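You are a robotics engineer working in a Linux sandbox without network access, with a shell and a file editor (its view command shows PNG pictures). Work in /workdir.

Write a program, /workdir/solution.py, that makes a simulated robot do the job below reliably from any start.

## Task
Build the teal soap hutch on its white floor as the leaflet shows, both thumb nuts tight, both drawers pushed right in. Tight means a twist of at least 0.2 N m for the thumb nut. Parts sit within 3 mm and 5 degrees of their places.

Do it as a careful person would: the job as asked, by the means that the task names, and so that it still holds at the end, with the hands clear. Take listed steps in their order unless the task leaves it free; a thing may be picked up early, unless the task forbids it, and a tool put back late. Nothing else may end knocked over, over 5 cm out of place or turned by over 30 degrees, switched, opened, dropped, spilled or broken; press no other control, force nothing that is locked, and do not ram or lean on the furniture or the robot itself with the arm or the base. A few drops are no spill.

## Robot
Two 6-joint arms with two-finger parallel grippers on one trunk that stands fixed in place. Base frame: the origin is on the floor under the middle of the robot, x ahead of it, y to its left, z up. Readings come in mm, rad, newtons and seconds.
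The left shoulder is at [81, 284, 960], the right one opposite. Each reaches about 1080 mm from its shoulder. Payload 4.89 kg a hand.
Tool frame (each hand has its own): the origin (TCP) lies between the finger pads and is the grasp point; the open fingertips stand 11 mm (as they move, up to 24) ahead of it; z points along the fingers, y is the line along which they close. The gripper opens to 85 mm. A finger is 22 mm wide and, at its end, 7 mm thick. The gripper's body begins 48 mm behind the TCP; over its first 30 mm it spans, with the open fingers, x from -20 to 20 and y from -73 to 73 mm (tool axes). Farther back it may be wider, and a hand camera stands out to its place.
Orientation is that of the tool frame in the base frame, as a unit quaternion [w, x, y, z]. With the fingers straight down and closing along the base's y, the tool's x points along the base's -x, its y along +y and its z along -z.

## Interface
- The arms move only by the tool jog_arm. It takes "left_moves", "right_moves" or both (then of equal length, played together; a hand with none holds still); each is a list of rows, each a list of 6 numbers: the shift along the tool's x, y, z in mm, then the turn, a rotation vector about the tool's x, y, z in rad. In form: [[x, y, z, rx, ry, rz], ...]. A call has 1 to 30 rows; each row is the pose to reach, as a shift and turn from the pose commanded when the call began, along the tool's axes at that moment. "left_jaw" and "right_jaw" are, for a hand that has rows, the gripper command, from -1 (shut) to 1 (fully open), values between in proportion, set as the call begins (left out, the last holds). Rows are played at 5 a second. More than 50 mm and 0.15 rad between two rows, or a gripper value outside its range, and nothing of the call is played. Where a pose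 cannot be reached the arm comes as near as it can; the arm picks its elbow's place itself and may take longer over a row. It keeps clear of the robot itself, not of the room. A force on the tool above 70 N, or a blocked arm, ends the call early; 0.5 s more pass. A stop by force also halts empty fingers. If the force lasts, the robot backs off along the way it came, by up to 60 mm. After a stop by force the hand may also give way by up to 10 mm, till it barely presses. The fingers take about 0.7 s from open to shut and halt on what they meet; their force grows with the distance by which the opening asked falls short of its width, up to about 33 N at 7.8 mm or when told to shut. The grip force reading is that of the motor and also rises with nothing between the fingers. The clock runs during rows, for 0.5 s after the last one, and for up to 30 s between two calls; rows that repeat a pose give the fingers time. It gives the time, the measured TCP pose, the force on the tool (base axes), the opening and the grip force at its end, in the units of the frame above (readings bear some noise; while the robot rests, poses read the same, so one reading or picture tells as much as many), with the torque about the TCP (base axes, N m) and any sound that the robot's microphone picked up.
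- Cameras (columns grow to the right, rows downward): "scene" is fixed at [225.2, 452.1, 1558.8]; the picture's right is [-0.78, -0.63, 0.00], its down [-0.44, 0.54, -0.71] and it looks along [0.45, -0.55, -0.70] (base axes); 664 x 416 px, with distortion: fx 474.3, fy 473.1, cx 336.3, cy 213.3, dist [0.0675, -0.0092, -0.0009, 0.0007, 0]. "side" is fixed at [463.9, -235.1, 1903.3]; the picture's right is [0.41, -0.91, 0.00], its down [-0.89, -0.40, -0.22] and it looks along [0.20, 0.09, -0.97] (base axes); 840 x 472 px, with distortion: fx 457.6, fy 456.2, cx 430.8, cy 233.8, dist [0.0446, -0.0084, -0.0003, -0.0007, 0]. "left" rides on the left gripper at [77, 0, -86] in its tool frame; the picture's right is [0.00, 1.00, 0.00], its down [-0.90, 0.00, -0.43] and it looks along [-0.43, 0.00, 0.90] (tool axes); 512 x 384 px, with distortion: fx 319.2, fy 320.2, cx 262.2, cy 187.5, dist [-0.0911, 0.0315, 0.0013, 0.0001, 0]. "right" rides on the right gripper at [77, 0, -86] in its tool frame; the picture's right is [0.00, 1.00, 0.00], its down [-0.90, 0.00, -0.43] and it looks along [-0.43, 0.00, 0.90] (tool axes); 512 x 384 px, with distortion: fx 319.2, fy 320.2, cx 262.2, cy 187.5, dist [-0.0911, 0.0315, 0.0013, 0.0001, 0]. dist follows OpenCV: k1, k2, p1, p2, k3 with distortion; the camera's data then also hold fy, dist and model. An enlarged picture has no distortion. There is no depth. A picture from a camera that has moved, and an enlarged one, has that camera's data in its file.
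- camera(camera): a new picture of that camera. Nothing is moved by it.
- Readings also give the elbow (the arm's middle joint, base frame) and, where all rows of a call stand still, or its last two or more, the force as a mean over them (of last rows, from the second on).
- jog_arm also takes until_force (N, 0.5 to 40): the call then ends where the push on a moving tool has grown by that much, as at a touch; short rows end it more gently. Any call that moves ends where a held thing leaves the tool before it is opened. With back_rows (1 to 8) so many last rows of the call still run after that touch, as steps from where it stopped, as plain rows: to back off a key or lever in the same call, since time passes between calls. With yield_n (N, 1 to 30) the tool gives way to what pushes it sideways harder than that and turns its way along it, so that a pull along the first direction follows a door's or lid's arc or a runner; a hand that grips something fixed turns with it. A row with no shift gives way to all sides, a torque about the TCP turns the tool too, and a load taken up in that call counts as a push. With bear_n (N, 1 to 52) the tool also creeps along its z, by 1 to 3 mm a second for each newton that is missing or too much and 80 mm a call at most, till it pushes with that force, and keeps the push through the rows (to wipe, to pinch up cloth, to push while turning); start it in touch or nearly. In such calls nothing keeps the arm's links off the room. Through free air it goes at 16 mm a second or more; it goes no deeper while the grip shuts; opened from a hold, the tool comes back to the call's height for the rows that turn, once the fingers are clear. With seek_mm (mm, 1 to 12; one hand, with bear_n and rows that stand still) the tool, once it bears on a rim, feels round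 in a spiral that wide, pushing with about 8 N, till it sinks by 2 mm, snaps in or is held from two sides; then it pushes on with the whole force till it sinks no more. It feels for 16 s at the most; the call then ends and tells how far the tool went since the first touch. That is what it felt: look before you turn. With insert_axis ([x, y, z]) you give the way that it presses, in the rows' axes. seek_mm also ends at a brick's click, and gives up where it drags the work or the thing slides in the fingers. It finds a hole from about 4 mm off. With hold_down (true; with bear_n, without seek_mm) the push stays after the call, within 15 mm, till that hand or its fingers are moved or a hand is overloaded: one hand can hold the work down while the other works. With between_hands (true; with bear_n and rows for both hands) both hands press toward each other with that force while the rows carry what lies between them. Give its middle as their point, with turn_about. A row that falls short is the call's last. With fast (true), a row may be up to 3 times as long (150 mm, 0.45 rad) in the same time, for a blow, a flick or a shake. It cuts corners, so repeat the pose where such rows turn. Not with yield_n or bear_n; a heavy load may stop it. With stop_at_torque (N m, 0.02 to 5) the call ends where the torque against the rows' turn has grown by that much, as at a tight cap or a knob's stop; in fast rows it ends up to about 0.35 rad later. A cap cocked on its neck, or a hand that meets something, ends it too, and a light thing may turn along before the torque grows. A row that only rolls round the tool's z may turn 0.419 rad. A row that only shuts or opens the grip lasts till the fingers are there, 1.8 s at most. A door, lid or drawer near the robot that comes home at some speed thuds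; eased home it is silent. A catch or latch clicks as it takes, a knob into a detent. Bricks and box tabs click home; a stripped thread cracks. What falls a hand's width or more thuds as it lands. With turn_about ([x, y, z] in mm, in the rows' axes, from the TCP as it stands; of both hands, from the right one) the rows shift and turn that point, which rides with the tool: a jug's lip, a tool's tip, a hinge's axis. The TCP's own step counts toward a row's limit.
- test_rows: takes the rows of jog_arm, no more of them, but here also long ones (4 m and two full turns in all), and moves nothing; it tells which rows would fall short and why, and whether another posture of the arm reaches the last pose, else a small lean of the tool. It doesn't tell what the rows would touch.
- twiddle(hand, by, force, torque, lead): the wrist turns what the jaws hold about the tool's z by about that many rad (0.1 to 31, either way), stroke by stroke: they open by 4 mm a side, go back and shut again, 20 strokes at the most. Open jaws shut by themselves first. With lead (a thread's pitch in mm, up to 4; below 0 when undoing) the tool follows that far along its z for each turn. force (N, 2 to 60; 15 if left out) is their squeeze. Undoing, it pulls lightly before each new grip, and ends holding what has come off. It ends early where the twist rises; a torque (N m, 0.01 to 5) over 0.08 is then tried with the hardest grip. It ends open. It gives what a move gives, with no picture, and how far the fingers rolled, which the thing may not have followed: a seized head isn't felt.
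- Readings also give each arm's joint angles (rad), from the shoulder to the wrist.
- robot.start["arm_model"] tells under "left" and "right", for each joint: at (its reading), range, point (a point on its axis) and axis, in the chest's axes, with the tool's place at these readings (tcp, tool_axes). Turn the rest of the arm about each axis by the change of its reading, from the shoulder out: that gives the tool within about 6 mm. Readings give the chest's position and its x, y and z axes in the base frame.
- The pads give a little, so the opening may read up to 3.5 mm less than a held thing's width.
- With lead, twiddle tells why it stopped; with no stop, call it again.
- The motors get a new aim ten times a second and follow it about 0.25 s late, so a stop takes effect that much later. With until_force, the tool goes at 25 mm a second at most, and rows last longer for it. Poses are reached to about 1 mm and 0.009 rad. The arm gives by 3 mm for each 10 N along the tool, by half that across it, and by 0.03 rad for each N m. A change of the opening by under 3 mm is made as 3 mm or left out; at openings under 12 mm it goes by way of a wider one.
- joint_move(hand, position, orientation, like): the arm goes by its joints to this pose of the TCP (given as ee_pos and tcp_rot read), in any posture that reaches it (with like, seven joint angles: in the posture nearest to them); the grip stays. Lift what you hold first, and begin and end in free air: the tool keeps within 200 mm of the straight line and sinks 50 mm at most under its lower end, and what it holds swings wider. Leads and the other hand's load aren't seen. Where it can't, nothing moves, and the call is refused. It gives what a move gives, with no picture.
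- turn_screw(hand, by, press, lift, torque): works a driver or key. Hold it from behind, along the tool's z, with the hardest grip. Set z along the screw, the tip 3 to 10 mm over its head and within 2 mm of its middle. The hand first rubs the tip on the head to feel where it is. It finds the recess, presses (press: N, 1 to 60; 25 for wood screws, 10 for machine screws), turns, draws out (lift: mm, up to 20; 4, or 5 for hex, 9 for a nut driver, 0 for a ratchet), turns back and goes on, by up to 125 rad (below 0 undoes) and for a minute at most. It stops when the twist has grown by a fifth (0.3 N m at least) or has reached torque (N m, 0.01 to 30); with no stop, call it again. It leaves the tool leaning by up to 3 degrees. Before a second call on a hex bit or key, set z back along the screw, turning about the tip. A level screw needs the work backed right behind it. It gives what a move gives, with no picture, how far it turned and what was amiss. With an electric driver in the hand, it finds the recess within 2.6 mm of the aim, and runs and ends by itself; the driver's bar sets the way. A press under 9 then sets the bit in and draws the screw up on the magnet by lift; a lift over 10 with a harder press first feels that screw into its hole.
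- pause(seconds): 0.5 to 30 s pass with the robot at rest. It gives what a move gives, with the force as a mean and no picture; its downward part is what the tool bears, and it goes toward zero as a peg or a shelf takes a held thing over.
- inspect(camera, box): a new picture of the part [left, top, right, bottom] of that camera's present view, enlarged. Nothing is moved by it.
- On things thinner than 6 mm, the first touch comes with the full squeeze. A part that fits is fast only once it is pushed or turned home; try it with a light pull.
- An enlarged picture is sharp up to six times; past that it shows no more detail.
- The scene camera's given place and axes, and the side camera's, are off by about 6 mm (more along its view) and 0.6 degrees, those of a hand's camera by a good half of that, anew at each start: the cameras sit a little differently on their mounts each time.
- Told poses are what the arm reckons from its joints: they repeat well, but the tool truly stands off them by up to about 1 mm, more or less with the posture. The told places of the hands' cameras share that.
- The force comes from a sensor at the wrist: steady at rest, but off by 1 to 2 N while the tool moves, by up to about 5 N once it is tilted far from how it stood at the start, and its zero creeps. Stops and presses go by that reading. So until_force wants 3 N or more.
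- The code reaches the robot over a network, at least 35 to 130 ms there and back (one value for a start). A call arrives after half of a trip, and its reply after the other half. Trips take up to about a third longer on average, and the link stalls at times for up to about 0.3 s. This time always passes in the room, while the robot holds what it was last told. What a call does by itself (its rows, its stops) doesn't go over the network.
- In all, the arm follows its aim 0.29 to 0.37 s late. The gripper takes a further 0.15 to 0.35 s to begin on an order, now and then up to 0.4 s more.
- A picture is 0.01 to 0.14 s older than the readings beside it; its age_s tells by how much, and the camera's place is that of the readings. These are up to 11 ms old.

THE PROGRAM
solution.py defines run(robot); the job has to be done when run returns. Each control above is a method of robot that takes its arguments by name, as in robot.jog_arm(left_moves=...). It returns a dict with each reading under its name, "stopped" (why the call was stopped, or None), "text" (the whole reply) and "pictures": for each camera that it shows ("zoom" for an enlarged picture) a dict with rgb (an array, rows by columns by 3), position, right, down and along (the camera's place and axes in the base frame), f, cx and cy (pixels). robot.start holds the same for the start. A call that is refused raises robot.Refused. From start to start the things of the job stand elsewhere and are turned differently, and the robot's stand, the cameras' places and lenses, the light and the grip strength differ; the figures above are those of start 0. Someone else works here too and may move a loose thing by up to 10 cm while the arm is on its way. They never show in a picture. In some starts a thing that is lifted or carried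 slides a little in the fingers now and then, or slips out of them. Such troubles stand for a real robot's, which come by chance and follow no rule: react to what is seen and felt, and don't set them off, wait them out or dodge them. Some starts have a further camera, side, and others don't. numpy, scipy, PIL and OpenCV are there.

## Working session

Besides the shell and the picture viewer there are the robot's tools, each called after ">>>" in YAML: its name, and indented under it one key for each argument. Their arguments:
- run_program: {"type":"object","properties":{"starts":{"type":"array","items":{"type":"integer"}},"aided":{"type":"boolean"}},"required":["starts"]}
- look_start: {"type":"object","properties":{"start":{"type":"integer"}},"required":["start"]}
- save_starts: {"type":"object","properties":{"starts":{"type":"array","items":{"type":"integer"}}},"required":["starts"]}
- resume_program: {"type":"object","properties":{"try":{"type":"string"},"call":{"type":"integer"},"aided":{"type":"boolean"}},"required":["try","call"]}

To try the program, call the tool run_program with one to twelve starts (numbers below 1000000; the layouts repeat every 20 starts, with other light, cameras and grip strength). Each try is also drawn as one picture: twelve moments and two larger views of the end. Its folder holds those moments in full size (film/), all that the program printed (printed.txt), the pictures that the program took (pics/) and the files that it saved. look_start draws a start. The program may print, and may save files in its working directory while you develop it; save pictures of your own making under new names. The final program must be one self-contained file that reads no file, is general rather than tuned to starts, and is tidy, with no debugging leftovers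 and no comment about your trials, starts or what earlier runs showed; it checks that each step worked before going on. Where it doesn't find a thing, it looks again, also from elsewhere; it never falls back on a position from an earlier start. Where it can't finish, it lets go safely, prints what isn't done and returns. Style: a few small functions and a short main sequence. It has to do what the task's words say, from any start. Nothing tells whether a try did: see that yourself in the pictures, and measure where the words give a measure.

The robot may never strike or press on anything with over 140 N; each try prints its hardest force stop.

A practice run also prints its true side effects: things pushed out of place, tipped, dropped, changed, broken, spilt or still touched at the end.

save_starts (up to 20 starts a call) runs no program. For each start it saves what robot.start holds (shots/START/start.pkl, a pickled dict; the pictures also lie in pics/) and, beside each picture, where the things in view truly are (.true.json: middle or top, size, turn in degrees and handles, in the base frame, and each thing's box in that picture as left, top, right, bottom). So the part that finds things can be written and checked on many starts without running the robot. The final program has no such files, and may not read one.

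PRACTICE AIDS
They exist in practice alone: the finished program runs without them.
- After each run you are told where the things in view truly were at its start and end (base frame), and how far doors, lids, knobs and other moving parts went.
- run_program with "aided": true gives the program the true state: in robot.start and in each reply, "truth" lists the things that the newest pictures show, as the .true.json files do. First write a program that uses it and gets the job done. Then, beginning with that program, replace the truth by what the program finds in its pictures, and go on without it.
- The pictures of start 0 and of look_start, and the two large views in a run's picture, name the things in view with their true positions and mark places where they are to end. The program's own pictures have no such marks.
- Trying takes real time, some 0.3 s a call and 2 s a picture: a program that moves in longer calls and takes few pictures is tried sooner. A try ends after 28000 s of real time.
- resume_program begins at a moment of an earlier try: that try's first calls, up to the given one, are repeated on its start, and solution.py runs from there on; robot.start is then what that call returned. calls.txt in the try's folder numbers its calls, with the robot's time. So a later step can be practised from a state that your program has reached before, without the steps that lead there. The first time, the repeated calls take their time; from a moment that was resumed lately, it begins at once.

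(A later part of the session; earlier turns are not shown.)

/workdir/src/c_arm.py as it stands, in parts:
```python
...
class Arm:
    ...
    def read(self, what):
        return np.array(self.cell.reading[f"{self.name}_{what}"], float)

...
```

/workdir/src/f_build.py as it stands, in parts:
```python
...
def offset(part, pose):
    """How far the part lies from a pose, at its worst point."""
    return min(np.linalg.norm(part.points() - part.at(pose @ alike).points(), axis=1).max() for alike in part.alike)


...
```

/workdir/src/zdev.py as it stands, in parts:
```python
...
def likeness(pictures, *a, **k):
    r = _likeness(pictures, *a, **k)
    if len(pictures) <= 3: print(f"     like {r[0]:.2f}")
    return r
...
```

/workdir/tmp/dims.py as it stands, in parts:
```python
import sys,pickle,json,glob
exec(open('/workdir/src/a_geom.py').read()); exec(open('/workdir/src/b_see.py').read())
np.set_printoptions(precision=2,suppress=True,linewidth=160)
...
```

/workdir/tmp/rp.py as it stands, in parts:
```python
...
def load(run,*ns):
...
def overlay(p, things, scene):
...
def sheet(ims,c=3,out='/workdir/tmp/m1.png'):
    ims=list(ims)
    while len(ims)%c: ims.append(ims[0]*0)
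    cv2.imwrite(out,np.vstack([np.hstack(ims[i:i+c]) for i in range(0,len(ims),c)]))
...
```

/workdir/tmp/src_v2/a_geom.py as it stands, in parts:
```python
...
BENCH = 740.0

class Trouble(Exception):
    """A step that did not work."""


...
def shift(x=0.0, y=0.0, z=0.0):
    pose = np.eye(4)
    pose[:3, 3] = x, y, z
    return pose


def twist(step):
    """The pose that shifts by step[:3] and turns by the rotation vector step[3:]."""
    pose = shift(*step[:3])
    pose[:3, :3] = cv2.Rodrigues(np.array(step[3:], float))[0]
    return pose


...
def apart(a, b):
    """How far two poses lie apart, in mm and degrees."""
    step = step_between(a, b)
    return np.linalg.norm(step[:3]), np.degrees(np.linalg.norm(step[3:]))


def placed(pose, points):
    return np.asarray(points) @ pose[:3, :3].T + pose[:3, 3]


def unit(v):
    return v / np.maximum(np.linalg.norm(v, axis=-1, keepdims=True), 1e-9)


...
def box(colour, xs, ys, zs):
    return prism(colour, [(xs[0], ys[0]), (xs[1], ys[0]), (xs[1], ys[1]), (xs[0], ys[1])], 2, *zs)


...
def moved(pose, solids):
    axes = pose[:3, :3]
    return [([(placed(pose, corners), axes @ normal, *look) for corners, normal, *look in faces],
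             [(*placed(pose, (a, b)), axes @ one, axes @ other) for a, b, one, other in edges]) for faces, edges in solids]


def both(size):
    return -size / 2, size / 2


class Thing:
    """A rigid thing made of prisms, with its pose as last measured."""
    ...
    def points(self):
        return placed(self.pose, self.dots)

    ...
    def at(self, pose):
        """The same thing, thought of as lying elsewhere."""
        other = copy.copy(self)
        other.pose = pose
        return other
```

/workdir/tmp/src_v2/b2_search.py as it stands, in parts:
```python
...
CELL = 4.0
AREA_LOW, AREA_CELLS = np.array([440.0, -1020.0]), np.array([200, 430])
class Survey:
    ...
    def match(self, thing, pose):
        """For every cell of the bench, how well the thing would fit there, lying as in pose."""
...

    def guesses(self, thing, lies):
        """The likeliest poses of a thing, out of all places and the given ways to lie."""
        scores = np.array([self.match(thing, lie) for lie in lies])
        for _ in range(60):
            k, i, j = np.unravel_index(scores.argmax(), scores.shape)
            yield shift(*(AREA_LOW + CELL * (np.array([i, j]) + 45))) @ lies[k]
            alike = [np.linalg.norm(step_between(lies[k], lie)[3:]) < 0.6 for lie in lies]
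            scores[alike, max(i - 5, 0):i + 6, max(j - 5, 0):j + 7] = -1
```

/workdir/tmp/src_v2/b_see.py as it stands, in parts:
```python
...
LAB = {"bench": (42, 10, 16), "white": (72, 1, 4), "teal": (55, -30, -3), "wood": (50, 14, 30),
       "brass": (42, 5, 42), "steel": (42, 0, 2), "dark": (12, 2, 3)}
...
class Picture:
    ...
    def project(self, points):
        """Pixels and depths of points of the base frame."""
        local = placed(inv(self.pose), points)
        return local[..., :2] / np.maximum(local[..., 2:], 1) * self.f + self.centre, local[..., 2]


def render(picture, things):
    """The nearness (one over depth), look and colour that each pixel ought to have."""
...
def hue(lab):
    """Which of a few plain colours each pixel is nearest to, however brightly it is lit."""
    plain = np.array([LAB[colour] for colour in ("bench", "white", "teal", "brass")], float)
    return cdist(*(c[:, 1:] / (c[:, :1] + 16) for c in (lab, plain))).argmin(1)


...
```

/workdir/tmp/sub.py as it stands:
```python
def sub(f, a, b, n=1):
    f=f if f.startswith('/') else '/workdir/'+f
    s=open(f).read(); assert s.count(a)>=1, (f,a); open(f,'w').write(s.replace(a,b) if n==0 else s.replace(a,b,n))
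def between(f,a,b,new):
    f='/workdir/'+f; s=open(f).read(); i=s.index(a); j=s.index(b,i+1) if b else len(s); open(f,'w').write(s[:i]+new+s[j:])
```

```bash
cd /workdir; for r in 021_start38 022_start38 023_start43; do echo == $r; grep -n "LOST " -B5 -A14 runs/$r/printed.txt | grep -v "like\|fit#" | cut -c1-200; done
```

```text
== 021_start38
185-  #123 t281 r n1 [0.7 1.6 21.8 0.1 -0.2 0.2]  -> [808.7 151.1 875.4] F[-0.7 0.4 -0.2] T[-0.01 -0.12 -0.02] o29.2 g0  
186-  #124 t284 r n10 [0.0 -0.0 48.0 0.0 0.0 0.0] {'until_force': 8} -> [840.2 150.9 838.8] F[-0.5 0.2 -0.6] T[-0.02 -0.13 -0.03] o29.2 g0  
187-  #125 t286 r n3 [0.0 0.0 0.0 0.0 0.0 0.0] {'right_jaw': -1.0} -> [840.2 150.9 838.9] F[0.1 0.4 -0.4] T[0.01 -0.09 -0.03] o14.7 g36  
188-  #126 t288 r n5 [-29.0 0.0 -34.4 0.0 0.0 0.0]  -> [840.3 150.7 884.5] F[-0.5 0.2 -0.9] T[0.00 -0.15 -0.04] o2.1 g3  
189:  #127 LOST the right cheek slipped out of the fingers at [840.6 150.6 886.1] 't: 288.5\nleft_ee_pos: [431.6, 471.9, 1160.3]\nleft_tcp_rot: [0.087, 0.004, 0.996, -0.001]\nleft_ft_force: [-0.1, 0.0
190-the right cheek slipped out of the fingers
191-  #128 t291 r n10 [0.0 -0.0 -45.0 0.0 -0.0 -0.0] {'until_force': 5} -> [811.7 150.5 920.7] F[0.6 1.0 0.0] T[-0.08 0.06 -0.11] o0.0 g28  
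192-  #129 t294 l n9 [-180.0 -140.2 31.8 -0.0 -2.0 -0.1] {'left_jaw': 1.0} -> [613.6 329.5 1160.2] F[0.0 -0.7 0.0] T[0.10 -0.02 0.05] o85.0 g0  
193-  #130 t298 r n18 [-2.3 -409.0 -312.9 0.2 28.1 0.1] {'right_jaw': 1.0} -> [612.1 -259.4 1161.0] F[0.3 0.1 -0.6] T[0.01 0.01 0.00] o85.0 g0  
194-  #133 t301 r n10 [-0.6 -300.2 0.4 -0.0 -0.0 -0.1] {'right_jaw': 1.0} -> [612.1 -559.7 1160.6] F[-0.2 0.0 -0.6] T[0.03 -0.06 0.01] o85.0 g0  
195-  #134 t304 l n11 [-0.4 -299.8 -0.1 0.0 -0.1 -0.1] {'left_jaw': 1.0} -> [611.0 30.8 1161.1] F[0.7 -0.3 0.3] T[0.04 0.09 0.04] o85.0 g0  
196- cands right cheek: 0.80@[864 148 745]0 0.53@[879 150 745]-0 0.44@[847 147 745]-7
197- plan right cheek: right cost 2.3 pt [-32 0 68] tilt 30 lean 0 0.4s
198-  #137 t315 l n19 [178.7 439.6 -38.2 -0.1 2.0 -0.0]  -> [431.1 470.2 1159.7] F[0.7 -0.7 0.1] T[0.11 0.07 0.02] o85.0 g0  
199-  #138 t322 r n30 [-131.2 708.0 244.5 0.0 -18.0 -0.1] {'right_jaw': -0.32} -> [791.9 148.3 947.8] F[-0.1 -0.2 -0.2] T[0.05 -0.07 0.02] o28.3 g0  
200-  #139 t323 r n3 [25.0 0.0 43.3 -0.0 0.0 0.0] {'right_jaw': -0.32} -> [791.4 147.9 897.7] F[0.1 0.0 -0.3] T[0.02 -0.03 0.01] o28.3 g0  
203-  #141 t324 r n1 [-0.1 2.9 21.7 -0.0 -0.0 0.1]  -> [802.5 151.1 879.8] F[-0.6 0.0 -0.8] T[0.02 -0.13 0.00] o28.8 g0  
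== 022_start38
231-  #148 t325 l n1 [-0.8 0.8 22.6 0.1 0.1 0.1]  -> [865.3 218.3 938.1] F[0.6 -0.3 0.6] T[0.00 0.07 0.08] o28.8 g0  
232-  #149 t328 l n10 [-0.0 0.0 48.0 0.0 -0.0 -0.0] {'until_force': 8} -> [888.8 218.1 896.3] F[0.5 -0.3 0.5] T[0.00 0.05 0.07] o28.8 g0  
233-  #150 t330 l n3 [0.0 0.0 0.0 0.0 -0.0 -0.0] {'left_jaw': -1.0} -> [888.8 218.2 896.0] F[0.1 0.2 0.5] T[0.10 -0.01 0.09] o14.7 g36  
234-  #151 t331 l n5 [-22.4 -0.0 -39.0 0.0 -0.0 -0.0]  -> [889.2 218.2 941.0] F[0.7 0.0 -1.6] T[-0.03 0.07 0.04] o14.7 g37  
235:  #152 LOST the left cheek slipped out of the fingers at [897.0 67.3 1008.4]  []
236-the left cheek slipped out of the fingers
237-  #153 t336 l n9 [-0.0 0.0 -45.0 -0.0 0.0 0.0] {'until_force': 5} -> [874.8 66.8 1047.6] F[0.5 0.1 0.7] T[-0.04 0.08 0.03] o0.0 g30  
238-  #154 t339 l n13 [171.4 263.6 -226.6 0.1 17.7 0.1] {'left_jaw': 1.0} -> [613.3 329.4 1159.6] F[0.3 -0.7 0.1] T[0.08 0.03 0.04] o85.0 g0  
239-  #155 t342 r n12 [-9.3 9.1 -354.1 0.6 27.9 0.2] {'right_jaw': 1.0} -> [612.8 -259.7 1160.0] F[-0.1 0.2 -0.5] T[-0.02 -0.02 -0.01] o85.0 g0  
240-  #158 t345 r n10 [0.1 -300.1 -0.0 0.0 0.1 0.0] {'right_jaw': 1.0} -> [611.6 -559.1 1159.7] F[0.0 -0.6 -0.2] T[0.10 -0.02 0.02] o85.0 g0  
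241-  #159 t348 l n11 [0.0 -299.8 -0.3 0.0 0.1 -0.0] {'left_jaw': 1.0} -> [612.3 29.9 1159.7] F[0.3 0.2 0.1] T[-0.04 0.03 -0.01] o85.0 g0  
242- cands left cheek: 0.19@[986 283 745]-2 0.17@[660 -384 745]105 0.15@[922 148 745]171
243-  truth [([800.0, 137.0, 864.0], -90.0, 27)] mine [879.9 214.4 884.9]
244-                                                                                                                                                                                                    
245-0#26:0.0 1#49:0.0 2#73:0.0 3#96:0.0 4#120:0.0 FAILED #161   File "solution.py", line 974, in find
246-    raise Trouble(f"the {thing.name} was not found")
247-<run_path>.Trouble: the left cheek was not found
248- | LOST#152, rec left ch#152 real 579s
== 023_start43
220-  #136 t339 r n1 [0.3 0.3 21.9 -0.0 -0.1 0.2]  -> [758.7 200.0 874.9] F[-0.7 0.4 1.3] T[-0.06 0.08 -0.05] o29.1 g0  
221-  #137 t342 r n10 [0.0 0.0 48.0 -0.0 0.0 -0.0] {'until_force': 8} -> [790.4 200.4 838.7] F[-1.0 0.5 0.9] T[-0.07 0.02 -0.07] o29.1 g0  
222-  #138 t344 r n3 [0.0 0.0 -0.0 -0.0 0.0 -0.0] {'right_jaw': -1.0} -> [790.3 200.5 838.7] F[-1.5 0.6 1.1] T[-0.09 0.02 -0.07] o14.8 g34  
223-  #139 t346 r n5 [-29.0 0.1 -34.4 -0.0 0.0 -0.0]  -> [790.5 200.2 883.3] F[-1.1 0.7 -1.7] T[-0.09 0.03 -0.12] o14.8 g34  
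224:  #140 LOST the right cheek slipped out of the fingers at [804.7 143.6 935.3]  []
225-the right cheek slipped out of the fingers
226-  #141 t350 r n9 [0.0 -0.0 -45.0 0.0 -0.0 -0.0] {'until_force': 5} -> [776.1 143.7 970.1] F[-1.1 0.4 0.0] T[-0.05 -0.08 -0.07] o0.0 g26  
227-  #142 t352 l n9 [-180.4 -139.9 31.9 0.1 -1.9 -0.1] {'left_jaw': 1.0} -> [612.6 329.4 1159.7] F[0.0 0.3 1.0] T[-0.04 0.04 -0.02] o85.0 g0  
228-  #143 t357 r n17 [3.1 -403.5 -250.5 0.1 27.5 -0.2] {'right_jaw': 1.0} -> [613.1 -260.2 1160.6] F[-0.5 0.0 1.8] T[0.00 0.03 -0.01] o84.8 g0  
229-  #146 t360 r n10 [0.0 -299.9 -0.0 0.0 0.0 -0.0] {'right_jaw': 1.0} -> [613.2 -559.7 1160.8] F[-1.2 0.5 1.0] T[-0.07 -0.10 -0.01] o84.8 g0  
230-  #147 t363 l n11 [-0.2 -299.8 -0.4 0.1 0.1 -0.0] {'left_jaw': 1.0} -> [612.3 30.3 1159.9] F[0.3 0.3 0.7] T[-0.02 0.05 -0.02] o85.0 g0  
231- cands right cheek: 0.81@[825 199 745]1 0.25@[1013 -553 745]-84 0.24@[875 200 745]1
232-  truth [([825.0, 203.0, 840.0], -89.0, 0)] mine [824.7 203.5 840.0]
233- plan right cheek: right cost 2.4 pt [-32 0 68] tilt 40 lean 0 0.2s
234-  #150 t374 l n19 [179.6 439.6 -38.2 -0.0 2.0 -0.1]  -> [429.8 469.8 1159.9] F[0.5 -0.3 0.6] T[0.06 0.07 0.00] o85.0 g0  
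235-  #151 t381 r n30 [-108.9 693.8 229.5 1.8 -25.7 -1.2] {'right_jaw': -0.32} -> [767.6 134.2 957.6] F[-1.2 -0.4 0.6] T[0.05 -0.05 0.02] o29.1 g0  
236-  #152 t383 r n5 [58.5 67.0 34.5 -1.9 -2.3 1.1] {'right_jaw': -0.32} -> [741.5 198.6 892.0] F[-0.7 -0.1 0.5] T[0.00 -0.01 -0.01] o29.1 g0  
239-  #154 t384 r n1 [1.4 0.0 21.1 -0.1 -0.2 0.1]  -> [753.9 198.7 875.7] F[-0.6 -0.3 1.0] T[0.01 0.07 0.00] o29.1 g0  
240-  #155 t387 r n10 [0.0 0.0 48.0 0.0 -0.0 -0.0] {'until_force': 8} -> [784.7 198.9 838.7] F[-1.1 0.7 0.6] T[-0.09 -0.05 -0.07] o29.1 g0  
241-  #156 t388 r n3 [0.0 0.0 0.0 0.0 -0.0 -0.0] {'right_jaw': -1.0} -> [784.7 199.1 838.7] F[-1.1 1.4 1.0] T[-0.08 -0.03 -0.09] o14.8 g34  
242:  #157 LOST the right cheek slipped out of the fingers at [784.6 198.9 882.9]  []
243-the right cheek slipped out of the fingers
244-  #158 t393 r n10 [-0.0 0.0 -45.0 0.0 -0.0 -0.0] {'until_force': 5} -> [755.5 198.0 916.8] F[-1.3 0.0 0.6] T[-0.01 -0.03 -0.03] o0.0 g26  
245-  #159 t400 r n30 [81.7 -658.9 -368.9 2.0 29.7 -0.4]  -> [462.6 -464.7 1143.0] F[-0.6 -0.5 0.8] T[0.07 -0.02 0.00] o0.0 g25  
246-  #160 t401 r n3 [29.6 -4.6 -23.5 -1.6 0.5 0.6]  -> [428.9 -469.1 1160.6] F[-0.4 -0.4 0.8] T[0.06 -0.02 0.00] o0.0 g26  
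247-  #161 t404 l n9 [-180.4 -139.7 31.9 -0.1 -2.0 -0.1] {'left_jaw': 1.0} -> [612.9 329.2 1160.6] F[0.0 0.0 0.9] T[0.01 0.04 -0.02] o85.0 g0  
248-  #162 t407 r n11 [-180.4 209.8 32.0 -0.0 -2.0 -0.0] {'right_jaw': 1.0} -> [612.2 -259.9 1160.2] F[-0.6 -0.2 0.7] T[0.00 -0.06 0.00] o85.0 g0  
249-  #165 t410 r n10 [-0.2 -300.0 0.3 -0.0 -0.1 0.0] {'right_jaw': 1.0} -> [612.6 -559.8 1160.0] F[-0.6 0.2 -0.1] T[-0.02 -0.04 -0.02] o85.0 g0  
250-  #166 t413 l n11 [0.0 -299.8 0.4 -0.0 -0.1 0.0] {'left_jaw': 1.0} -> [612.0 29.0 1160.1] F[0.5 0.5 0.6] T[-0.05 0.09 -0.02] o85.0 g0  
251- cands right cheek: 0.79@[821 200 745]0 0.24@[1014 -552 745]-84 0.19@[997 -586 745]-100
252-  truth [([821.0, 203.0, 840.0], -90.0, 0)] mine [820.7 203.6 840.0]
253- plan right cheek: right cost 2.4 pt [-32 0 68] tilt 40 lean 0 0.2s
254-  #169 t426 l n19 [178.7 440.3 -38.1 -0.0 1.9 0.0]  -> [429.9 470.1 1159.9] F[-0.1 -0.3 0.4] T[0.07 -0.01 -0.01] o85.0 g0  
255-  #170 t433 r n30 [-105.0 695.1 229.0 2.2 -25.6 -0.6] {'right_jaw': -0.32} -> [763.0 135.6 958.3] F[-0.6 0.0 1.1] T[0.00 0.06 -0.01] o28.8 g0  
256-  #171 t435 r n5 [59.4 66.7 33.7 -1.9 -2.3 1.1] {'right_jaw': -0.32} -> [737.0 199.9 892.3] F[-1.2 -0.5 0.7] T[0.06 -0.03 0.04] o28.8 g0  
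```

```bash
cd /workdir; for r in runs/023_*; do echo $r $(stat -c %y $r/printed.txt | cut -c12-19) $(tail -1 $r/printed.txt | grep -o "real.*"); done; ls runs/022_start38/snap015* runs/022_start38/snap016* runs/021_start25/snap008* runs/021_start25/snap009*; cat tmp/lib.py; cat > tmp/v1.py <<'E'
from rp import *
a,th,h=load('022_start38',156,157,160,161); b,_,_=load('021_start25',89,90,93,94) if 1 else 0
sheet([np.ascontiguousarray(p.rgb[::-1,::-1,::-1]) for p in a+b],4)
E
cd tmp; python v1.py
```

```text
runs/023_start43 02:14:52 real 1580s
runs/023_start44 02:16:32 real 1709s
runs/023_start45 01:52:05 real 245s
runs/023_start47 02:16:01 real 1678s
runs/023_start48 02:04:48 real 976s
runs/023_start52 02:28:17 real 2384s
runs/023_start56 02:15:28 real 1620s
runs/023_start58 02:08:21 real 1217s
runs/021_start25/snap0080.pkl
runs/021_start25/snap0089.pkl
runs/021_start25/snap0090.pkl
runs/021_start25/snap0093.pkl
runs/021_start25/snap0094.pkl
runs/021_start25/snap0098.pkl
runs/021_start25/snap0099.pkl
runs/022_start38/snap0156.pkl
runs/022_start38/snap0157.pkl
runs/022_start38/snap0160.pkl
runs/022_start38/snap0161.pkl
import glob,pickle,time,json,sys
for f in sorted(glob.glob('/workdir/src/[a-y]_*.py')+glob.glob('/workdir/src/[a-y][0-9]_*.py'),key=lambda f:f.replace('_','0')): exec(compile(open(f).read(),f,'exec'))
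np.set_printoptions(precision=1,suppress=True,linewidth=170)
def layout(s):
    T={}
    for f in glob.glob(f'/workdir/shots/{s}/**/*.true.json',recursive=True):
        for t in json.load(open(f))['things']: T[(t['name'],tuple(t['centre']))]=t
    return list(T.values())
FL={}
for ss,f in (((0,1,4,9,13),(850,-130)),((2,3,6,8,10,11,15),(850,-80)),((5,7,14,19),(850,-280)),((12,),(900,-180)),((16,17),(900,-80)),((18,),(900,-130))):
    for s in ss: FL[s]=f
```

View /workdir/tmp/m1.png

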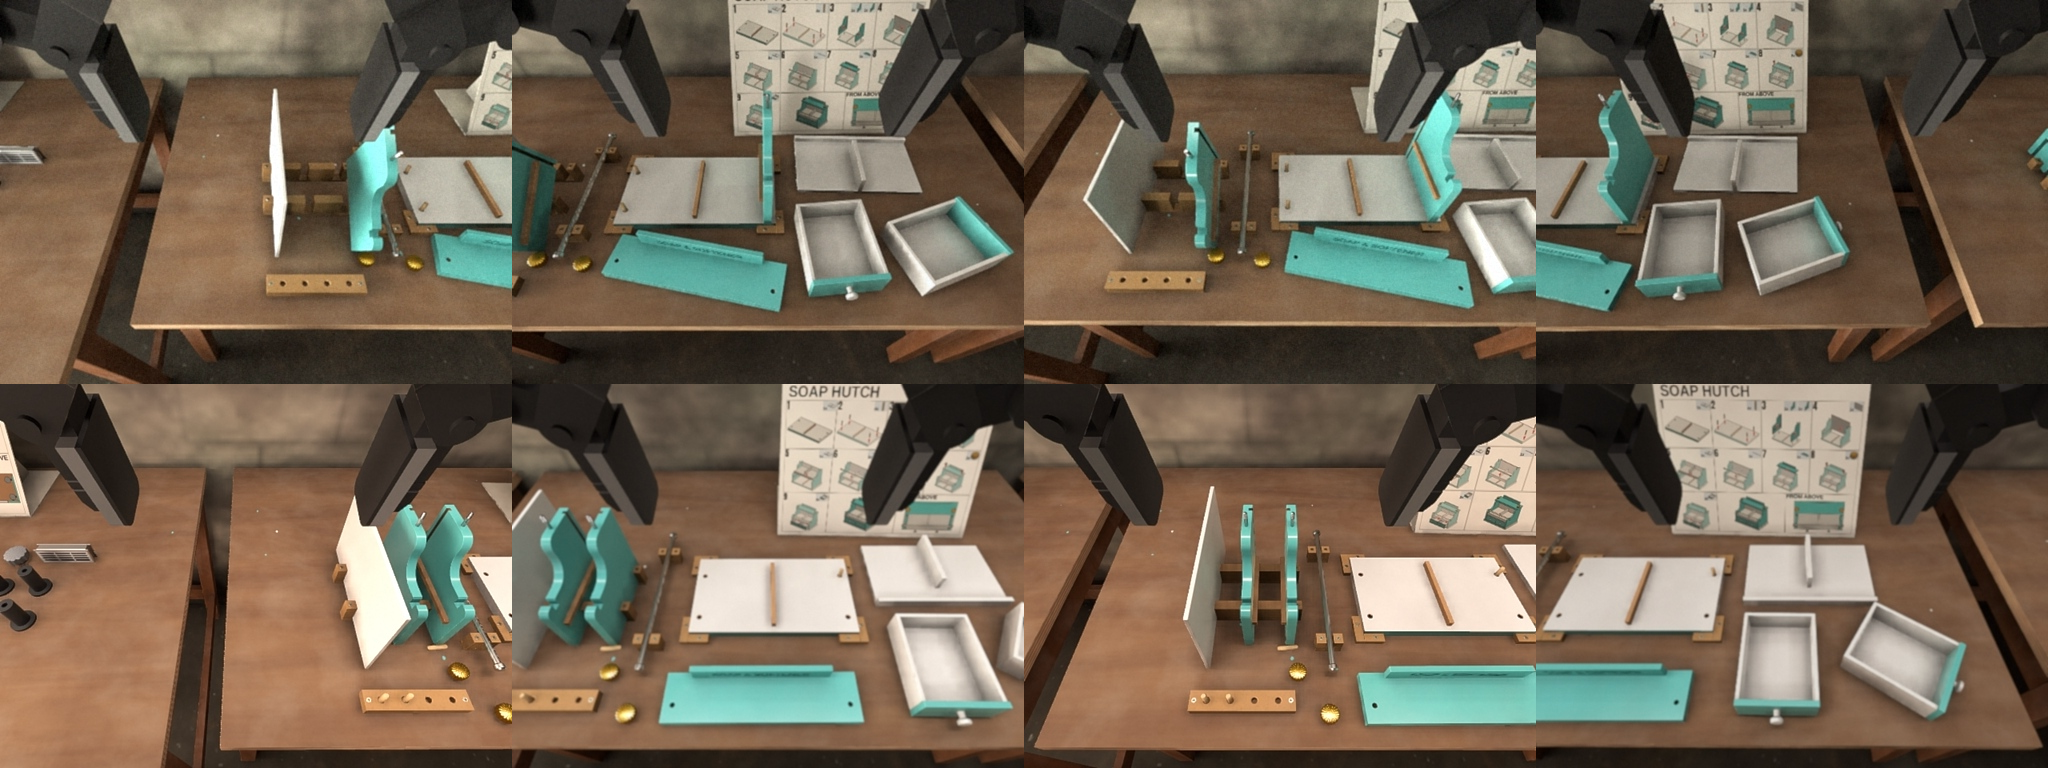

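```bash
cd /workdir; for r in runs/021_* runs/022_* runs/023_* runs/024_*; do echo $r dir $(stat -c %y $r | cut -c9-19) printed $(stat -c %y $r/printed.txt | cut -c12-19) film $(stat -c %y $r/film.png | cut -c12-19) $(tail -1 $r/printed.txt | grep -o "real.*"); done; ls -lt --time-style=full-iso tmp src | head -40 | cut -c24-100
```

```text
runs/021_start20 dir 27 00:12:42 printed 00:12:25 film 00:00:00 real 726s
runs/021_start25 dir 27 00:18:51 printed 00:18:32 film 00:00:00 real 1093s
runs/021_start32 dir 27 00:16:27 printed 00:16:14 film 00:00:00 real 956s
runs/021_start38 dir 27 00:23:14 printed 00:22:45 film 00:00:00 real 1346s
runs/022_start20 dir 27 00:53:42 printed 00:53:25 film 00:00:00 real 863s
runs/022_start21 dir 27 01:17:40 printed 01:17:09 film 00:00:00 real 2288s
runs/022_start27 dir 27 00:56:01 printed 00:55:38 film 00:00:00 real 1035s
runs/022_start29 dir 27 00:41:31 printed 00:41:23 film 00:00:00 real 146s
runs/022_start32 dir 27 00:53:03 printed 00:52:39 film 00:00:00 real 816s
runs/022_start36 dir 27 01:15:24 printed 01:14:50 film 00:00:00 real 2185s
runs/022_start38 dir 27 00:48:17 printed 00:48:04 film 00:00:00 real 579s
runs/022_start42 dir 27 00:49:40 printed 00:49:29 film 00:00:00 real 664s
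runs/023_start43 dir 27 02:15:13 printed 02:14:52 film 00:00:00 real 1580s
runs/023_start44 dir 27 02:16:58 printed 02:16:32 film 00:00:00 real 1709s
runs/023_start45 dir 27 01:52:14 printed 01:52:05 film 00:00:00 real 245s
runs/023_start47 dir 27 02:16:27 printed 02:16:01 film 00:00:00 real 1678s
runs/023_start48 dir 27 02:05:16 printed 02:04:48 film 00:00:00 real 976s
runs/023_start52 dir 27 02:29:33 printed 02:28:17 film 00:00:00 real 2384s
runs/023_start56 dir 27 02:15:57 printed 02:15:28 film 00:00:00 real 1620s
runs/023_start58 dir 27 02:08:40 printed 02:08:21 film 00:00:00 real 1217s
runs/024_start52 dir 27 04:19:39 printed 04:18:55 film 00:00:00 real 1945s


t  4109 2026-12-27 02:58:33.860301970 +0000 d_plan.py
t 11406 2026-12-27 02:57:23.413053492 +0000 f_build.py
t  8258 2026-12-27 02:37:50.514798100 +0000 zdev.py
t  9536 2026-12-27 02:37:50.514327410 +0000 a2_parts.py
t  5050 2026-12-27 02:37:50.514098370 +0000 e_find.py
t 12428 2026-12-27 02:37:50.513985250 +0000 c_arm.py
t 12270 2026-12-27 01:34:53.356606288 +0000 b_see.py
t  5855 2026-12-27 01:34:53.355452498 +0000 a_geom.py
t  3399 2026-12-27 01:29:02.305821507 +0000 b2_search.py



t 2191637 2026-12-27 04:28:30.827870082 +0000 m1.png
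t     179 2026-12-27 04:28:29.856942835 +0000 v1.py
t   56011 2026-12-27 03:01:16.499649307 +0000 m.txt
t   20480 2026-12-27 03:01:14.771649234 +0000 mk7
t    5341 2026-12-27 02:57:23.413795903 +0000 mock.py
t    1183 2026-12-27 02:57:23.391639475 +0000 e2.py
t    8215 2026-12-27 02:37:50.491590004 +0000 e1.py
t    4096 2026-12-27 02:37:50.491103364 +0000 src_v2
t     344 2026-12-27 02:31:21.910473639 +0000 lc.sh
t   55499 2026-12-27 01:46:06.675459090 +0000 m2.txt
t   20480 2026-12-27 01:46:06.107459066 +0000 mk12
t     944 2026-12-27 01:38:38.411440183 +0000 o1.txt
t     942 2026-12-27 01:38:37.227440133 +0000 o0.txt
t    1349 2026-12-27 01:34:53.357978989 +0000 sv.py
t    2669 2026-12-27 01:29:02.306897348 +0000 feas.py
t    1278 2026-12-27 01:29:02.306762058 +0000 st.py
t    2045 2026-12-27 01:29:02.306686208 +0000 rp.py
t    1675 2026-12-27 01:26:27.899015437 +0000 v2.py
t     513 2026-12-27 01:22:49.619224961 +0000 d1.py
t    1688 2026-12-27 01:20:03.331938974 +0000 n2.py
t     903 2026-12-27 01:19:36.202438259 +0000 n1.py
t 1716103 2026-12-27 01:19:15.391184574 +0000 m2.png
t   52235 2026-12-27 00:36:41.491283410 +0000 m5.txt
t   54557 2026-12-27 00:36:34.599283119 +0000 m18.txt
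t   12288 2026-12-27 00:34:12.007277105 +0000 mk5
t   12288 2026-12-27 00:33:50.759276208 +0000 mk18
```

```bash
cd /workdir; cp -r src tmp/src_v3; cat > tmp/e3.py <<'E'
from sub import *
# ---- geometry
sub('src/a_geom.py','''class Trouble(Exception):
    """A step that did not work."""
''','''class Failure(Exception):
    """What ends the job."""


class Trouble(Failure):
    """A step that did not work, but may be tried again."""
''')
# ---- survey
between('src/b2_search.py','    def guesses(self, thing, lies):',None,'''    def guesses(self, thing, lies):
        """The likeliest poses of a thing, out of all places and the given ways to lie."""
        scores = np.array([self.match(thing, lie) for lie in lies])
        for _ in range(60):
            k, i, j = np.unravel_index(scores.argmax(), scores.shape)
            yield shift(*(AREA_LOW + CELL * (np.array([i, j]) + 45))) @ lies[k]
            alike = [np.less(apart(lies[k], lie), (12, 35)).all() for lie in lies]
            scores[alike, max(i - 5, 0):i + 6, max(j - 5, 0):j + 7] = -1


def stain(picture, colours, known):
    """Gives, for points, 1 where the picture shows one of the colours and nothing known accounts for it,
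    -1 where it shows another, and 0 where it can't tell."""
    near, _, expected = render(picture, known)
    shown, expected = (hue(lab.reshape(-1, 3)).reshape(near.shape) for lab in (picture.lab, expected))
    mine = np.isin(shown, hue(np.array([LAB[colour] for colour in colours]))) & (picture.lab[..., 0] > 18)
    votes = cv2.GaussianBlur(np.where(mine, shown != expected, -1).astype(np.float32), (0, 0), 2)
    votes[[0, -1]] = votes[:, [0, -1]] = 0

    def vote(points):
        pixels, depth = picture.project(points)
        u, v = np.moveaxis(pixels.clip(0, picture.size - 1).astype(int), -1, 0)
        return votes[v, u] * (near[v, u] * (depth - 10) < 1)
    return vote


def tumbled(pictures, thing, known):
    """The poses, turned anyhow, in which a large thing covers the most of its colours that is not accounted for."""
    random, middle = np.random.default_rng(0), thing.corners.mean(0)
    dots = random.permutation(thing.dots)[:80] - middle
    votes = [stain(picture, {face[2] for face in thing.faces} & {"white", "teal"}, known) for picture in pictures]

    def score(points):
        return np.where(points[..., 2] < BENCH - 4, -len(votes), sum(vote(points) for vote in votes)).mean(-1)

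    places = random.uniform((*AREA_LOW, BENCH), (*AREA_LOW + CELL * AREA_CELLS, BENCH + 250), (40000, 3))
    places = places[np.argsort(-score(places[:, None] + random.normal(size=(20, 3)) * 15))[:200]]
    axes = Rotation.random(len(places), random).as_matrix()
    for size in np.geomspace(1, 0.03, 20):
        steps = random.normal(size=(len(places), 30, 6)) * size * (np.arange(30) > 0)[:, None]
        tried = places[:, None] + 35 * steps[..., :3]
        turns = Rotation.from_rotvec(0.8 * steps[..., 3:].reshape(-1, 3)).as_matrix().reshape(-1, 30, 3, 3) @ axes[:, None]
        scores = score(dots @ turns.swapaxes(2, 3) + tried[:, :, None])
        keep = np.argsort(-scores.max(1))[:round(40 + 160 * size)]
        places, axes = tried[keep, scores[keep].argmax(1)], turns[keep, scores[keep].argmax(1)]
    poses = []
    for place, turn_ in zip(places, axes):
        pose = shift(*place) @ twist(np.r_[0, 0, 0, cv2.Rodrigues(turn_)[0][:, 0]]) @ shift(*-middle)
        if all(max(apart(pose, other)) > 15 for other in poses):
            poses.append(pose)
    return poses
''')
E
cd tmp; python e3.py; cat > t1.py <<'E'
from rp import *
def test(run,ns,name,k=0):
    pics,things,h=load(run,*ns); part=[t for t in things if t.name==name][k]; others=[t for t in things if t is not part]
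    fence=Thing("leaflet", [box("white", (200, 400), both(1400), (0, 280))], things[0].pose)
    t0=time.time(); P=tumbled(pics,part,others+[fence]); t1=time.time()
    out=[]
    for p in P[:8]:
        s,q=likeness(pics,part.at(p),others,np.array([5,5,5,.06,.06,.06]),wobble=(1.5,.004)); out.append((s,q,p))
    print(run,name,f'{t1-t0:.0f}s {time.time()-t1:.0f}s',len(P),'believed',placed(part.pose,part.corners.mean(0)))
    for s,q,p in out: print(f'   {s:.2f}',placed(q,part.corners.mean(0)),f'tilt {np.degrees(np.arccos(q[2,2])):.0f} off {offset(part.at(q),part.pose):.0f} start {offset(part.at(p),q):.0f}')
    s,q,p=max(out,key=lambda o:o[0]); return [overlay(x,[part.at(q)],others) for x in pics]
ims=test('022_start38',(156,157,160,161),'left cheek')
for n in ('back panel','shelf','roof','drawer','right cheek'): test('021_start25',(89,90,93,94),n)
sheet(ims,2)
E
python t1.py
```

```text
022_start38 left cheek 1s 5s 33 believed [879.9 214.4 884.9]
   0.41 [810.6 143.2 846.7] tilt 32 off 154 start 16
   0.32 [832.8 159.8 810.3] tilt 112 off 264 start 15
   0.32 [794.1 139.6 848. ] tilt 14 off 138 start 21
   0.26 [807.9 143.2 843. ] tilt 142 off 251 start 12
   0.28 [784.  122.9 893.4] tilt 56 off 226 start 13
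   0.24 [760.6 163.  867.4] tilt 158 off 276 start 10
   0.25 [758.8 134.6 862.6] tilt 151 off 289 start 18
   0.24 [777.6 142.6 873. ] tilt 144 off 275 start 12
021_start25 back panel 1s 5s 39 believed [834.6 134.8 826.4]
   0.55 [ 945.8 -466.4  817.3] tilt 134 off 752 start 8
   0.55 [ 936.8 -468.4  826. ] tilt 50 off 762 start 6
   0.46 [ 894.  -487.4  872.4] tilt 65 off 776 start 12
   0.16 [760.4 129.4 912. ] tilt 112 off 328 start 39
   0.19 [775.3 122.  942.7] tilt 99 off 364 start 38
   0.20 [791.7 115.  916.9] tilt 94 off 326 start 25
   0.24 [785.1 117.5 885.5] tilt 87 off 269 start 43
   0.21 [776.  125.  886.5] tilt 114 off 310 start 26
021_start25 shelf 1s 5s 14 believed [ 904.3 -603.2  760.7]
   0.39 [ 861.3 -566.6  791.8] tilt 151 off 307 start 15
   0.36 [ 847.6 -568.2  803. ] tilt 151 off 322 start 27
   0.34 [ 862.3 -570.7  839.4] tilt 30 off 286 start 17
   0.28 [ 863.2 -593.8  790.7] tilt 151 off 321 start 30
   0.18 [ 872.4 -593.2  813.9] tilt 55 off 324 start 19
   0.27 [ 879.7 -564.3  823.6] tilt 28 off 219 start 25
   0.18 [ 858.8 -582.9  823. ] tilt 149 off 340 start 25
   0.22 [ 846.7 -572.8  816.8] tilt 143 off 354 start 16
021_start25 roof 1s 5s 19 believed [ 656.3 -257.7  761.3]
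   0.20 [ 667.8 -252.4  778.2] tilt 85 off 99 start 24
   0.30 [ 631.9 -285.8  869.7] tilt 114 off 343 start 20
   0.30 [ 658.8 -272.1  799. ] tilt 117 off 330 start 24
   0.30 [ 638.3 -274.9  844.5] tilt 120 off 328 start 22
   0.31 [ 629.5 -224.4  860.3] tilt 120 off 331 start 16
   0.39 [ 671.2 -243.9  813.1] tilt 91 off 139 start 27
   0.26 [ 637.1 -289.7  856.3] tilt 115 off 327 start 24
   0.33 [ 638.  -248.1  855. ] tilt 115 off 342 start 20
021_start25 drawer 1s 4s 6 believed [ 699.4 -546.4  764.7]
   0.29 [ 683.2 -559.3  825.2] tilt 68 off 225 start 24
   0.49 [ 685.7 -517.6  816.4] tilt 100 off 233 start 23
   0.39 [ 682.5 -547.2  818.7] tilt 128 off 248 start 15
   0.21 [ 683.3 -553.6  806.3] tilt 58 off 215 start 7
   0.23 [ 680.7 -526.8  803.9] tilt 131 off 243 start 16
   0.27 [ 686.3 -542.7  833.1] tilt 91 off 252 start 16
021_start25 right cheek 1s 5s 39 believed [829.6   3.9 839.9]
   0.25 [838.9 -10.2 790.9] tilt 145 off 212 start 13
   0.25 [818.    6.6 879.6] tilt 60 off 170 start 10
   0.29 [868.8  -0.3 796.3] tilt 131 off 257 start 9
   0.76 [828.6   2.4 839.3] tilt 0 off 3 start 17
   0.29 [831.4   3.8 889.4] tilt 85 off 222 start 11
   0.18 [859.9  38.8 802.1] tilt 125 off 255 start 22
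   0.27 [876.8  43.7 805.5] tilt 120 off 271 start 34
   0.24 [818.1  -5.4 825.2] tilt 170 off 198 start 9
```

```bash
cd /workdir/tmp; cat > e4.py <<'E'
from sub import *
between('src/b2_search.py','def stain(',None,'''def stain(picture, colours, known):
    """Gives, for points, 1 where the picture shows one of the colours and nothing known accounts for it,
    -1 where it shows another, and 0 where it can't tell."""
    near, _, expected = render(picture, known)
    shown, expected = (hue(lab.reshape(-1, 3)).reshape(near.shape) for lab in (picture.lab, expected))
    mine = np.isin(shown, hue(np.array([LAB[colour] for colour in colours]))) & (picture.lab[..., 0] > 18)
    votes = cv2.GaussianBlur(np.where(mine, shown != expected, -1).astype(np.float32), (0, 0), 2)
    votes[[0, -1]] = votes[:, [0, -1]] = 0

    def vote(points):
        pixels, depth = picture.project(points)
        u, v = np.moveaxis(pixels.clip(0, picture.size - 1).astype(int), -1, 0)
        return np.where(points[..., 2] < BENCH - 4, -2, votes[v, u] * (near[v, u] * (depth - 10) < 1)).mean(-1)
    return vote


def tumbled(pictures, thing, known, bounds):
    """The poses, turned anyhow, in which a large thing covers the most of its colours that is not accounted for."""
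    random, middle, size = np.random.default_rng(0), thing.dots.mean(0), np.ptp(thing.dots, axis=0)
    dots = (random.permutation(thing.dots)[:80] - middle) * np.sqrt(random.uniform(0.1, 1, (80, 1)))
    votes = {picture: stain(picture, {face[2] for face in thing.faces} & {"white", "teal"}, known) for picture in pictures}

    def cover(places, axes):
        points = dots @ axes.swapaxes(-1, -2) + places[..., None, :]
        sights = (np.einsum("...i,...ij->...j", unit(places - picture.pose[:3, 3]), axes) for picture in pictures)
        return sum(vote(points) * (np.abs(sight) @ (1 / size)) for vote, sight in zip(votes.values(), sights))

    places = random.uniform(*bounds, (30000, 3))
    axes = Rotation.random(len(places), random).as_matrix()
    keep = np.argsort(-cover(places, axes))[:300]
    places, axes = places[keep], axes[keep]
    for scale in np.geomspace(1, 0.04, 25):
        steps = random.normal(size=(len(places), 30, 6)) * scale * (np.arange(30) > 0)[:, None]
        places = places[:, None] + 40 * steps[..., :3]
        axes = Rotation.from_rotvec(0.6 * steps[..., 3:].reshape(-1, 3)).as_matrix().reshape(-1, 30, 3, 3) @ axes[:, None]
        covers = cover(places, axes)
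        keep = np.argsort(-covers.max(1))[:round(60 + 240 * scale)]
        places, axes = (tried[keep, covers[keep].argmax(1)] for tried in (places, axes))
    poses = []
    for place, rotation in zip(places, Rotation.from_matrix(axes).as_rotvec()):
        pose = twist(np.r_[place, rotation]) @ shift(*-middle)
        if all(max(apart(pose, other)) > 20 for other in poses):
            poses.append(pose)
    return poses
''')
sub('tmp/t1.py','others+[fence])','others+[fence],((*things[0].pose[:2,3]+(-300,-600),740),(*things[0].pose[:2,3]+(190,600),940)))')
E
python e4.py; python t1.py
```

```text
022_start38 left cheek 3s 5s 15 believed [879.9 214.4 884.9]
   0.40 [797.5 145.3 857.4] tilt 101 off 307 start 16
   0.29 [834.5 138.7 868.6] tilt 100 off 247 start 10
   0.80 [798.4 137.4 863.9] tilt 27 off 151 start 20
   0.80 [800.8 137.3 860.2] tilt 26 off 149 start 30
   0.38 [795.6 136.2 864.4] tilt 15 off 135 start 27
   0.35 [805.5 146.6 845.5] tilt 164 off 234 start 13
   0.31 [853.1 142.8 847.2] tilt 20 off 242 start 10
   0.32 [811.8 134.8 847.9] tilt 28 off 151 start 11
021_start25 back panel 3s 5s 39 believed [834.6 134.8 826.4]
   0.46 [821.4 133.9 844. ] tilt 171 off 201 start 24
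   0.29 [788.1 129.4 843.9] tilt 171 off 208 start 41
   0.65 [828.6 133.4 835.6] tilt 1 off 12 start 29
   0.40 [825.9 133.4 849.9] tilt 169 off 211 start 26
   0.29 [794.8 126.2 859.1] tilt 91 off 257 start 24
   0.79 [831.  134.7 827. ] tilt 180 off 164 start 52
   0.29 [780.5 122.4 869.8] tilt 95 off 294 start 24
   0.43 [825.2 132.1 855.3] tilt 7 off 47 start 45
021_start25 shelf 3s 3s 5 believed [ 904.3 -603.2  760.7]
   0.83 [ 904.  -603.6  761.3] tilt 0 off 2 start 21
   0.49 [ 913.2 -603.5  761. ] tilt 1 off 301 start 15
   0.43 [ 916.1 -601.5  773. ] tilt 17 off 39 start 13
   0.31 [ 910.3 -602.6  757.8] tilt 160 off 265 start 14
   0.41 [ 897.7 -596.4  778.5] tilt 5 off 305 start 31
021_start25 roof 3s 5s 7 believed [ 656.3 -257.7  761.3]
   0.44 [ 659.8 -257.7  763.6] tilt 9 off 310 start 12
   0.78 [ 655.4 -257.9  761.7] tilt 1 off 2 start 9
   0.45 [ 650.5 -269.1  779. ] tilt 170 off 319 start 28
   0.39 [ 664.2 -257.3  745. ] tilt 156 off 89 start 10
   0.49 [ 662.8 -259.7  748.4] tilt 146 off 306 start 11
   0.37 [ 655.2 -248.6  787.3] tilt 135 off 102 start 19
   0.60 [ 648.8 -257.   767.3] tilt 34 off 36 start 16
021_start25 drawer 3s 3s 4 believed [ 699.4 -546.4  764.7]
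   0.56 [ 701.6 -545.2  766.3] tilt 17 off 25 start 17
   0.56 [ 714.8 -547.2  770.2] tilt 5 off 199 start 11
   0.82 [ 699.6 -546.5  762.1] tilt 179 off 131 start 7
   0.78 [ 715.6 -546.1  763.7] tilt 179 off 189 start 11
021_start25 right cheek 3s 5s 43 believed [829.6   3.9 839.9]
   0.76 [828.4   2.9 840.8] tilt 0 off 2 start 15
   0.29 [839.8   2.8 866.5] tilt 89 off 206 start 15
   0.26 [851.6  -6.7 844.2] tilt 109 off 245 start 24
   0.31 [820.9  -8.4 810. ] tilt 172 off 216 start 13
   0.26 [838.1  14.9 833.4] tilt 147 off 225 start 24
   0.30 [808.9  -2.6 851.5] tilt 93 off 251 start 18
   0.36 [828.9  -2.8 841.3] tilt 81 off 253 start 5
   0.29 [905.7  -4.5 835. ] tilt 10 off 245 start 12
```

```bash
cd /workdir/tmp; cat sv.py st.py; grep -h -A1 "fit#" ../runs/02[34]_*/printed.txt | grep -v "^--" | paste - - | grep -E "cams \[[^]]*\] +like" | awk '{n=$2; if($2=="thumb"||$2=="left"||$2=="right"||$2=="back")n=$2$3; a[n]=a[n]" "$NF} END{for(k in a)print k,a[k]}'
```

```text
from rp import *
import lib
runs=sorted(os.path.basename(os.path.dirname(f)) for f in glob.glob('/workdir/runs/02[2-9]*/snap0026.pkl')+glob.glob('/workdir/runs/021*25/snap0026.pkl'))
_c=lib.candidates
for run in runs[int(sys.argv[1])::2]:
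    s=int(run.split('start')[1])%20; F=shift(*FL[s],740); t0=time.time()
    class A:
        mount=SAME; rest=None
        def travel(s,*a): pass
    c=type('C',(Cell,),{'__init__':lambda s:None})(); c.arms=[A(),A()]; c.arms[0].other,c.arms[1].other=c.arms[::-1]; c.floor=Thing('floor',floor_shape()); c.things=[]
    ns=sorted(int(f[-8:-4]) for f in glob.glob(f'/workdir/runs/{run}/snap*'))[:12]; pics=load(run,*ns)[0]
    lib.overview=lambda c:{c.arms[0]:pics[0:4:2],c.arms[1]:pics[1:4:2]}; lib.look_round=lambda a,t:pics[4:8] if a is c.arms[0] else pics[8:]
    o=[run]
    def cands(cell,sv,th,lies):
        r=_c(cell,sv,th,lies); o.append(f"{th.name[:5]} "+"/".join(f"{s*100:.0f}" for s,p in r[:3])); return r
    lib.candidates=cands
    try:
        parts=find_all(c); e=lambda p,q:np.round((inv(c.floor.pose)@p.pose)[:2,3]-q,1)
        o+=[str(e(parts[0],(-200,301))),str(e(parts[3],(-200,409))),str(e(parts[8],(-5,215))),str(e(parts[4],(-20,279.5))),str(e(parts[5],(-20,349.5))),str(e(parts[6],(-15,415)))]
    except Trouble as e: o.append(str(e))
    print(*o,f'{time.time()-t0:.0f}s',flush=True)
from rp import *
import base64
class C(Cell):
    def __init__(s): pass
def state(run,k,s):
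    st=pickle.loads(base64.b64decode(json.load(open(f'/workdir/runs/{run}/state{k}.json'))))
    c=C(); c.reading=pickle.load(open(f'/workdir/shots/{s}/start.pkl','rb')); c.arms=[Arm(c,'left',1),Arm(c,'right',-1)]
    parts=[*[dowel(h) for h in HOLES], cheek("right cheek", -1), cheek("left cheek", 1), panel(), shelf(), rod(), roof(), nut(-1), nut(1), drawer(1), drawer(-1)]
    for p,P in zip(parts,st['poses']): p.pose=P
    c.floor=Thing('floor',floor_shape(),st['floor']); c.things=[c.floor,*(Thing(n, f(), st["racks"][n]) for n, f in (("dowel strip", strip_shape), ("comb", comb_shape), ("rests", rests_shape))),*parts]; c.hutch=[c.floor]+parts[:k]
    c.fences=[Thing(n, [box("wood", *b.T) for b in bs], P) for n, bs, P in st["fences"]]; settle(c,parts); return c,parts
if __name__=='__main__':
    c,parts=state('022_start20',8,0); p=parts[8]; print(step_between(SAME,p.pose)*DEG, step_between(SAME,c.floor.pose)*DEG)
    for arm in c.arms:
        g=p.grips[4]; pose=p.pose@g.pose
        print(arm.name,[ (t.name,round(arm.gaps(pose,wider(g),[t])[-1],1)) for t in c.obstacles() if arm.gaps(pose,wider(g),[t])[-1]<12], best_take(c,arm,p,g)[0], best_way(c,arm,p,g,p.home).cost)
```

```bash
cd /workdir/tmp; python - <<'E'
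import glob,re,collections
d=collections.defaultdict(list)
for f in sorted(glob.glob('../runs/02[34]_*/printed.txt')):
    L=open(f).read().split('\n')
    for i,l in enumerate(L):
        m=re.match(r'  fit#(\d+) ([a-z ]+) [\d.]+ moved(\[[^]]*\]) cams (.*)',l)
        if m and m[4].count('[')==1 and 'like' in L[i+1]: d[m[2]].append(float(L[i+1].split()[1]))
for k,v in d.items(): print(k,*sorted(v))
E
```

```text
dowel 0.53 0.65 0.65 0.71 0.72 0.72 0.72 0.73 0.75 0.76 0.76 0.76 0.77 0.78 0.78 0.79 0.8 0.8 0.81 0.82 0.82 0.82 0.83 0.84 0.84 0.86 0.87 0.87
right cheek 0.69 0.78 0.82 0.83 0.84 0.85 0.86 0.87 0.87
left cheek 0.67 0.68 0.73 0.73 0.76 0.8 0.85
back panel 0.89 0.9 0.91 0.95 0.95 0.97 0.97
shelf 0.88 0.9 0.92 0.95 0.96 0.98
rod 0.56 0.57 0.66 0.68 0.82 0.87 0.89
roof 0.14 0.63 0.68 0.75 0.77 0.78 0.81 0.82
thumb nut 0.03 0.42 0.43 0.49 0.53 0.54 0.55 0.55 0.61 0.67 0.78
drawer 0.83 0.85
```

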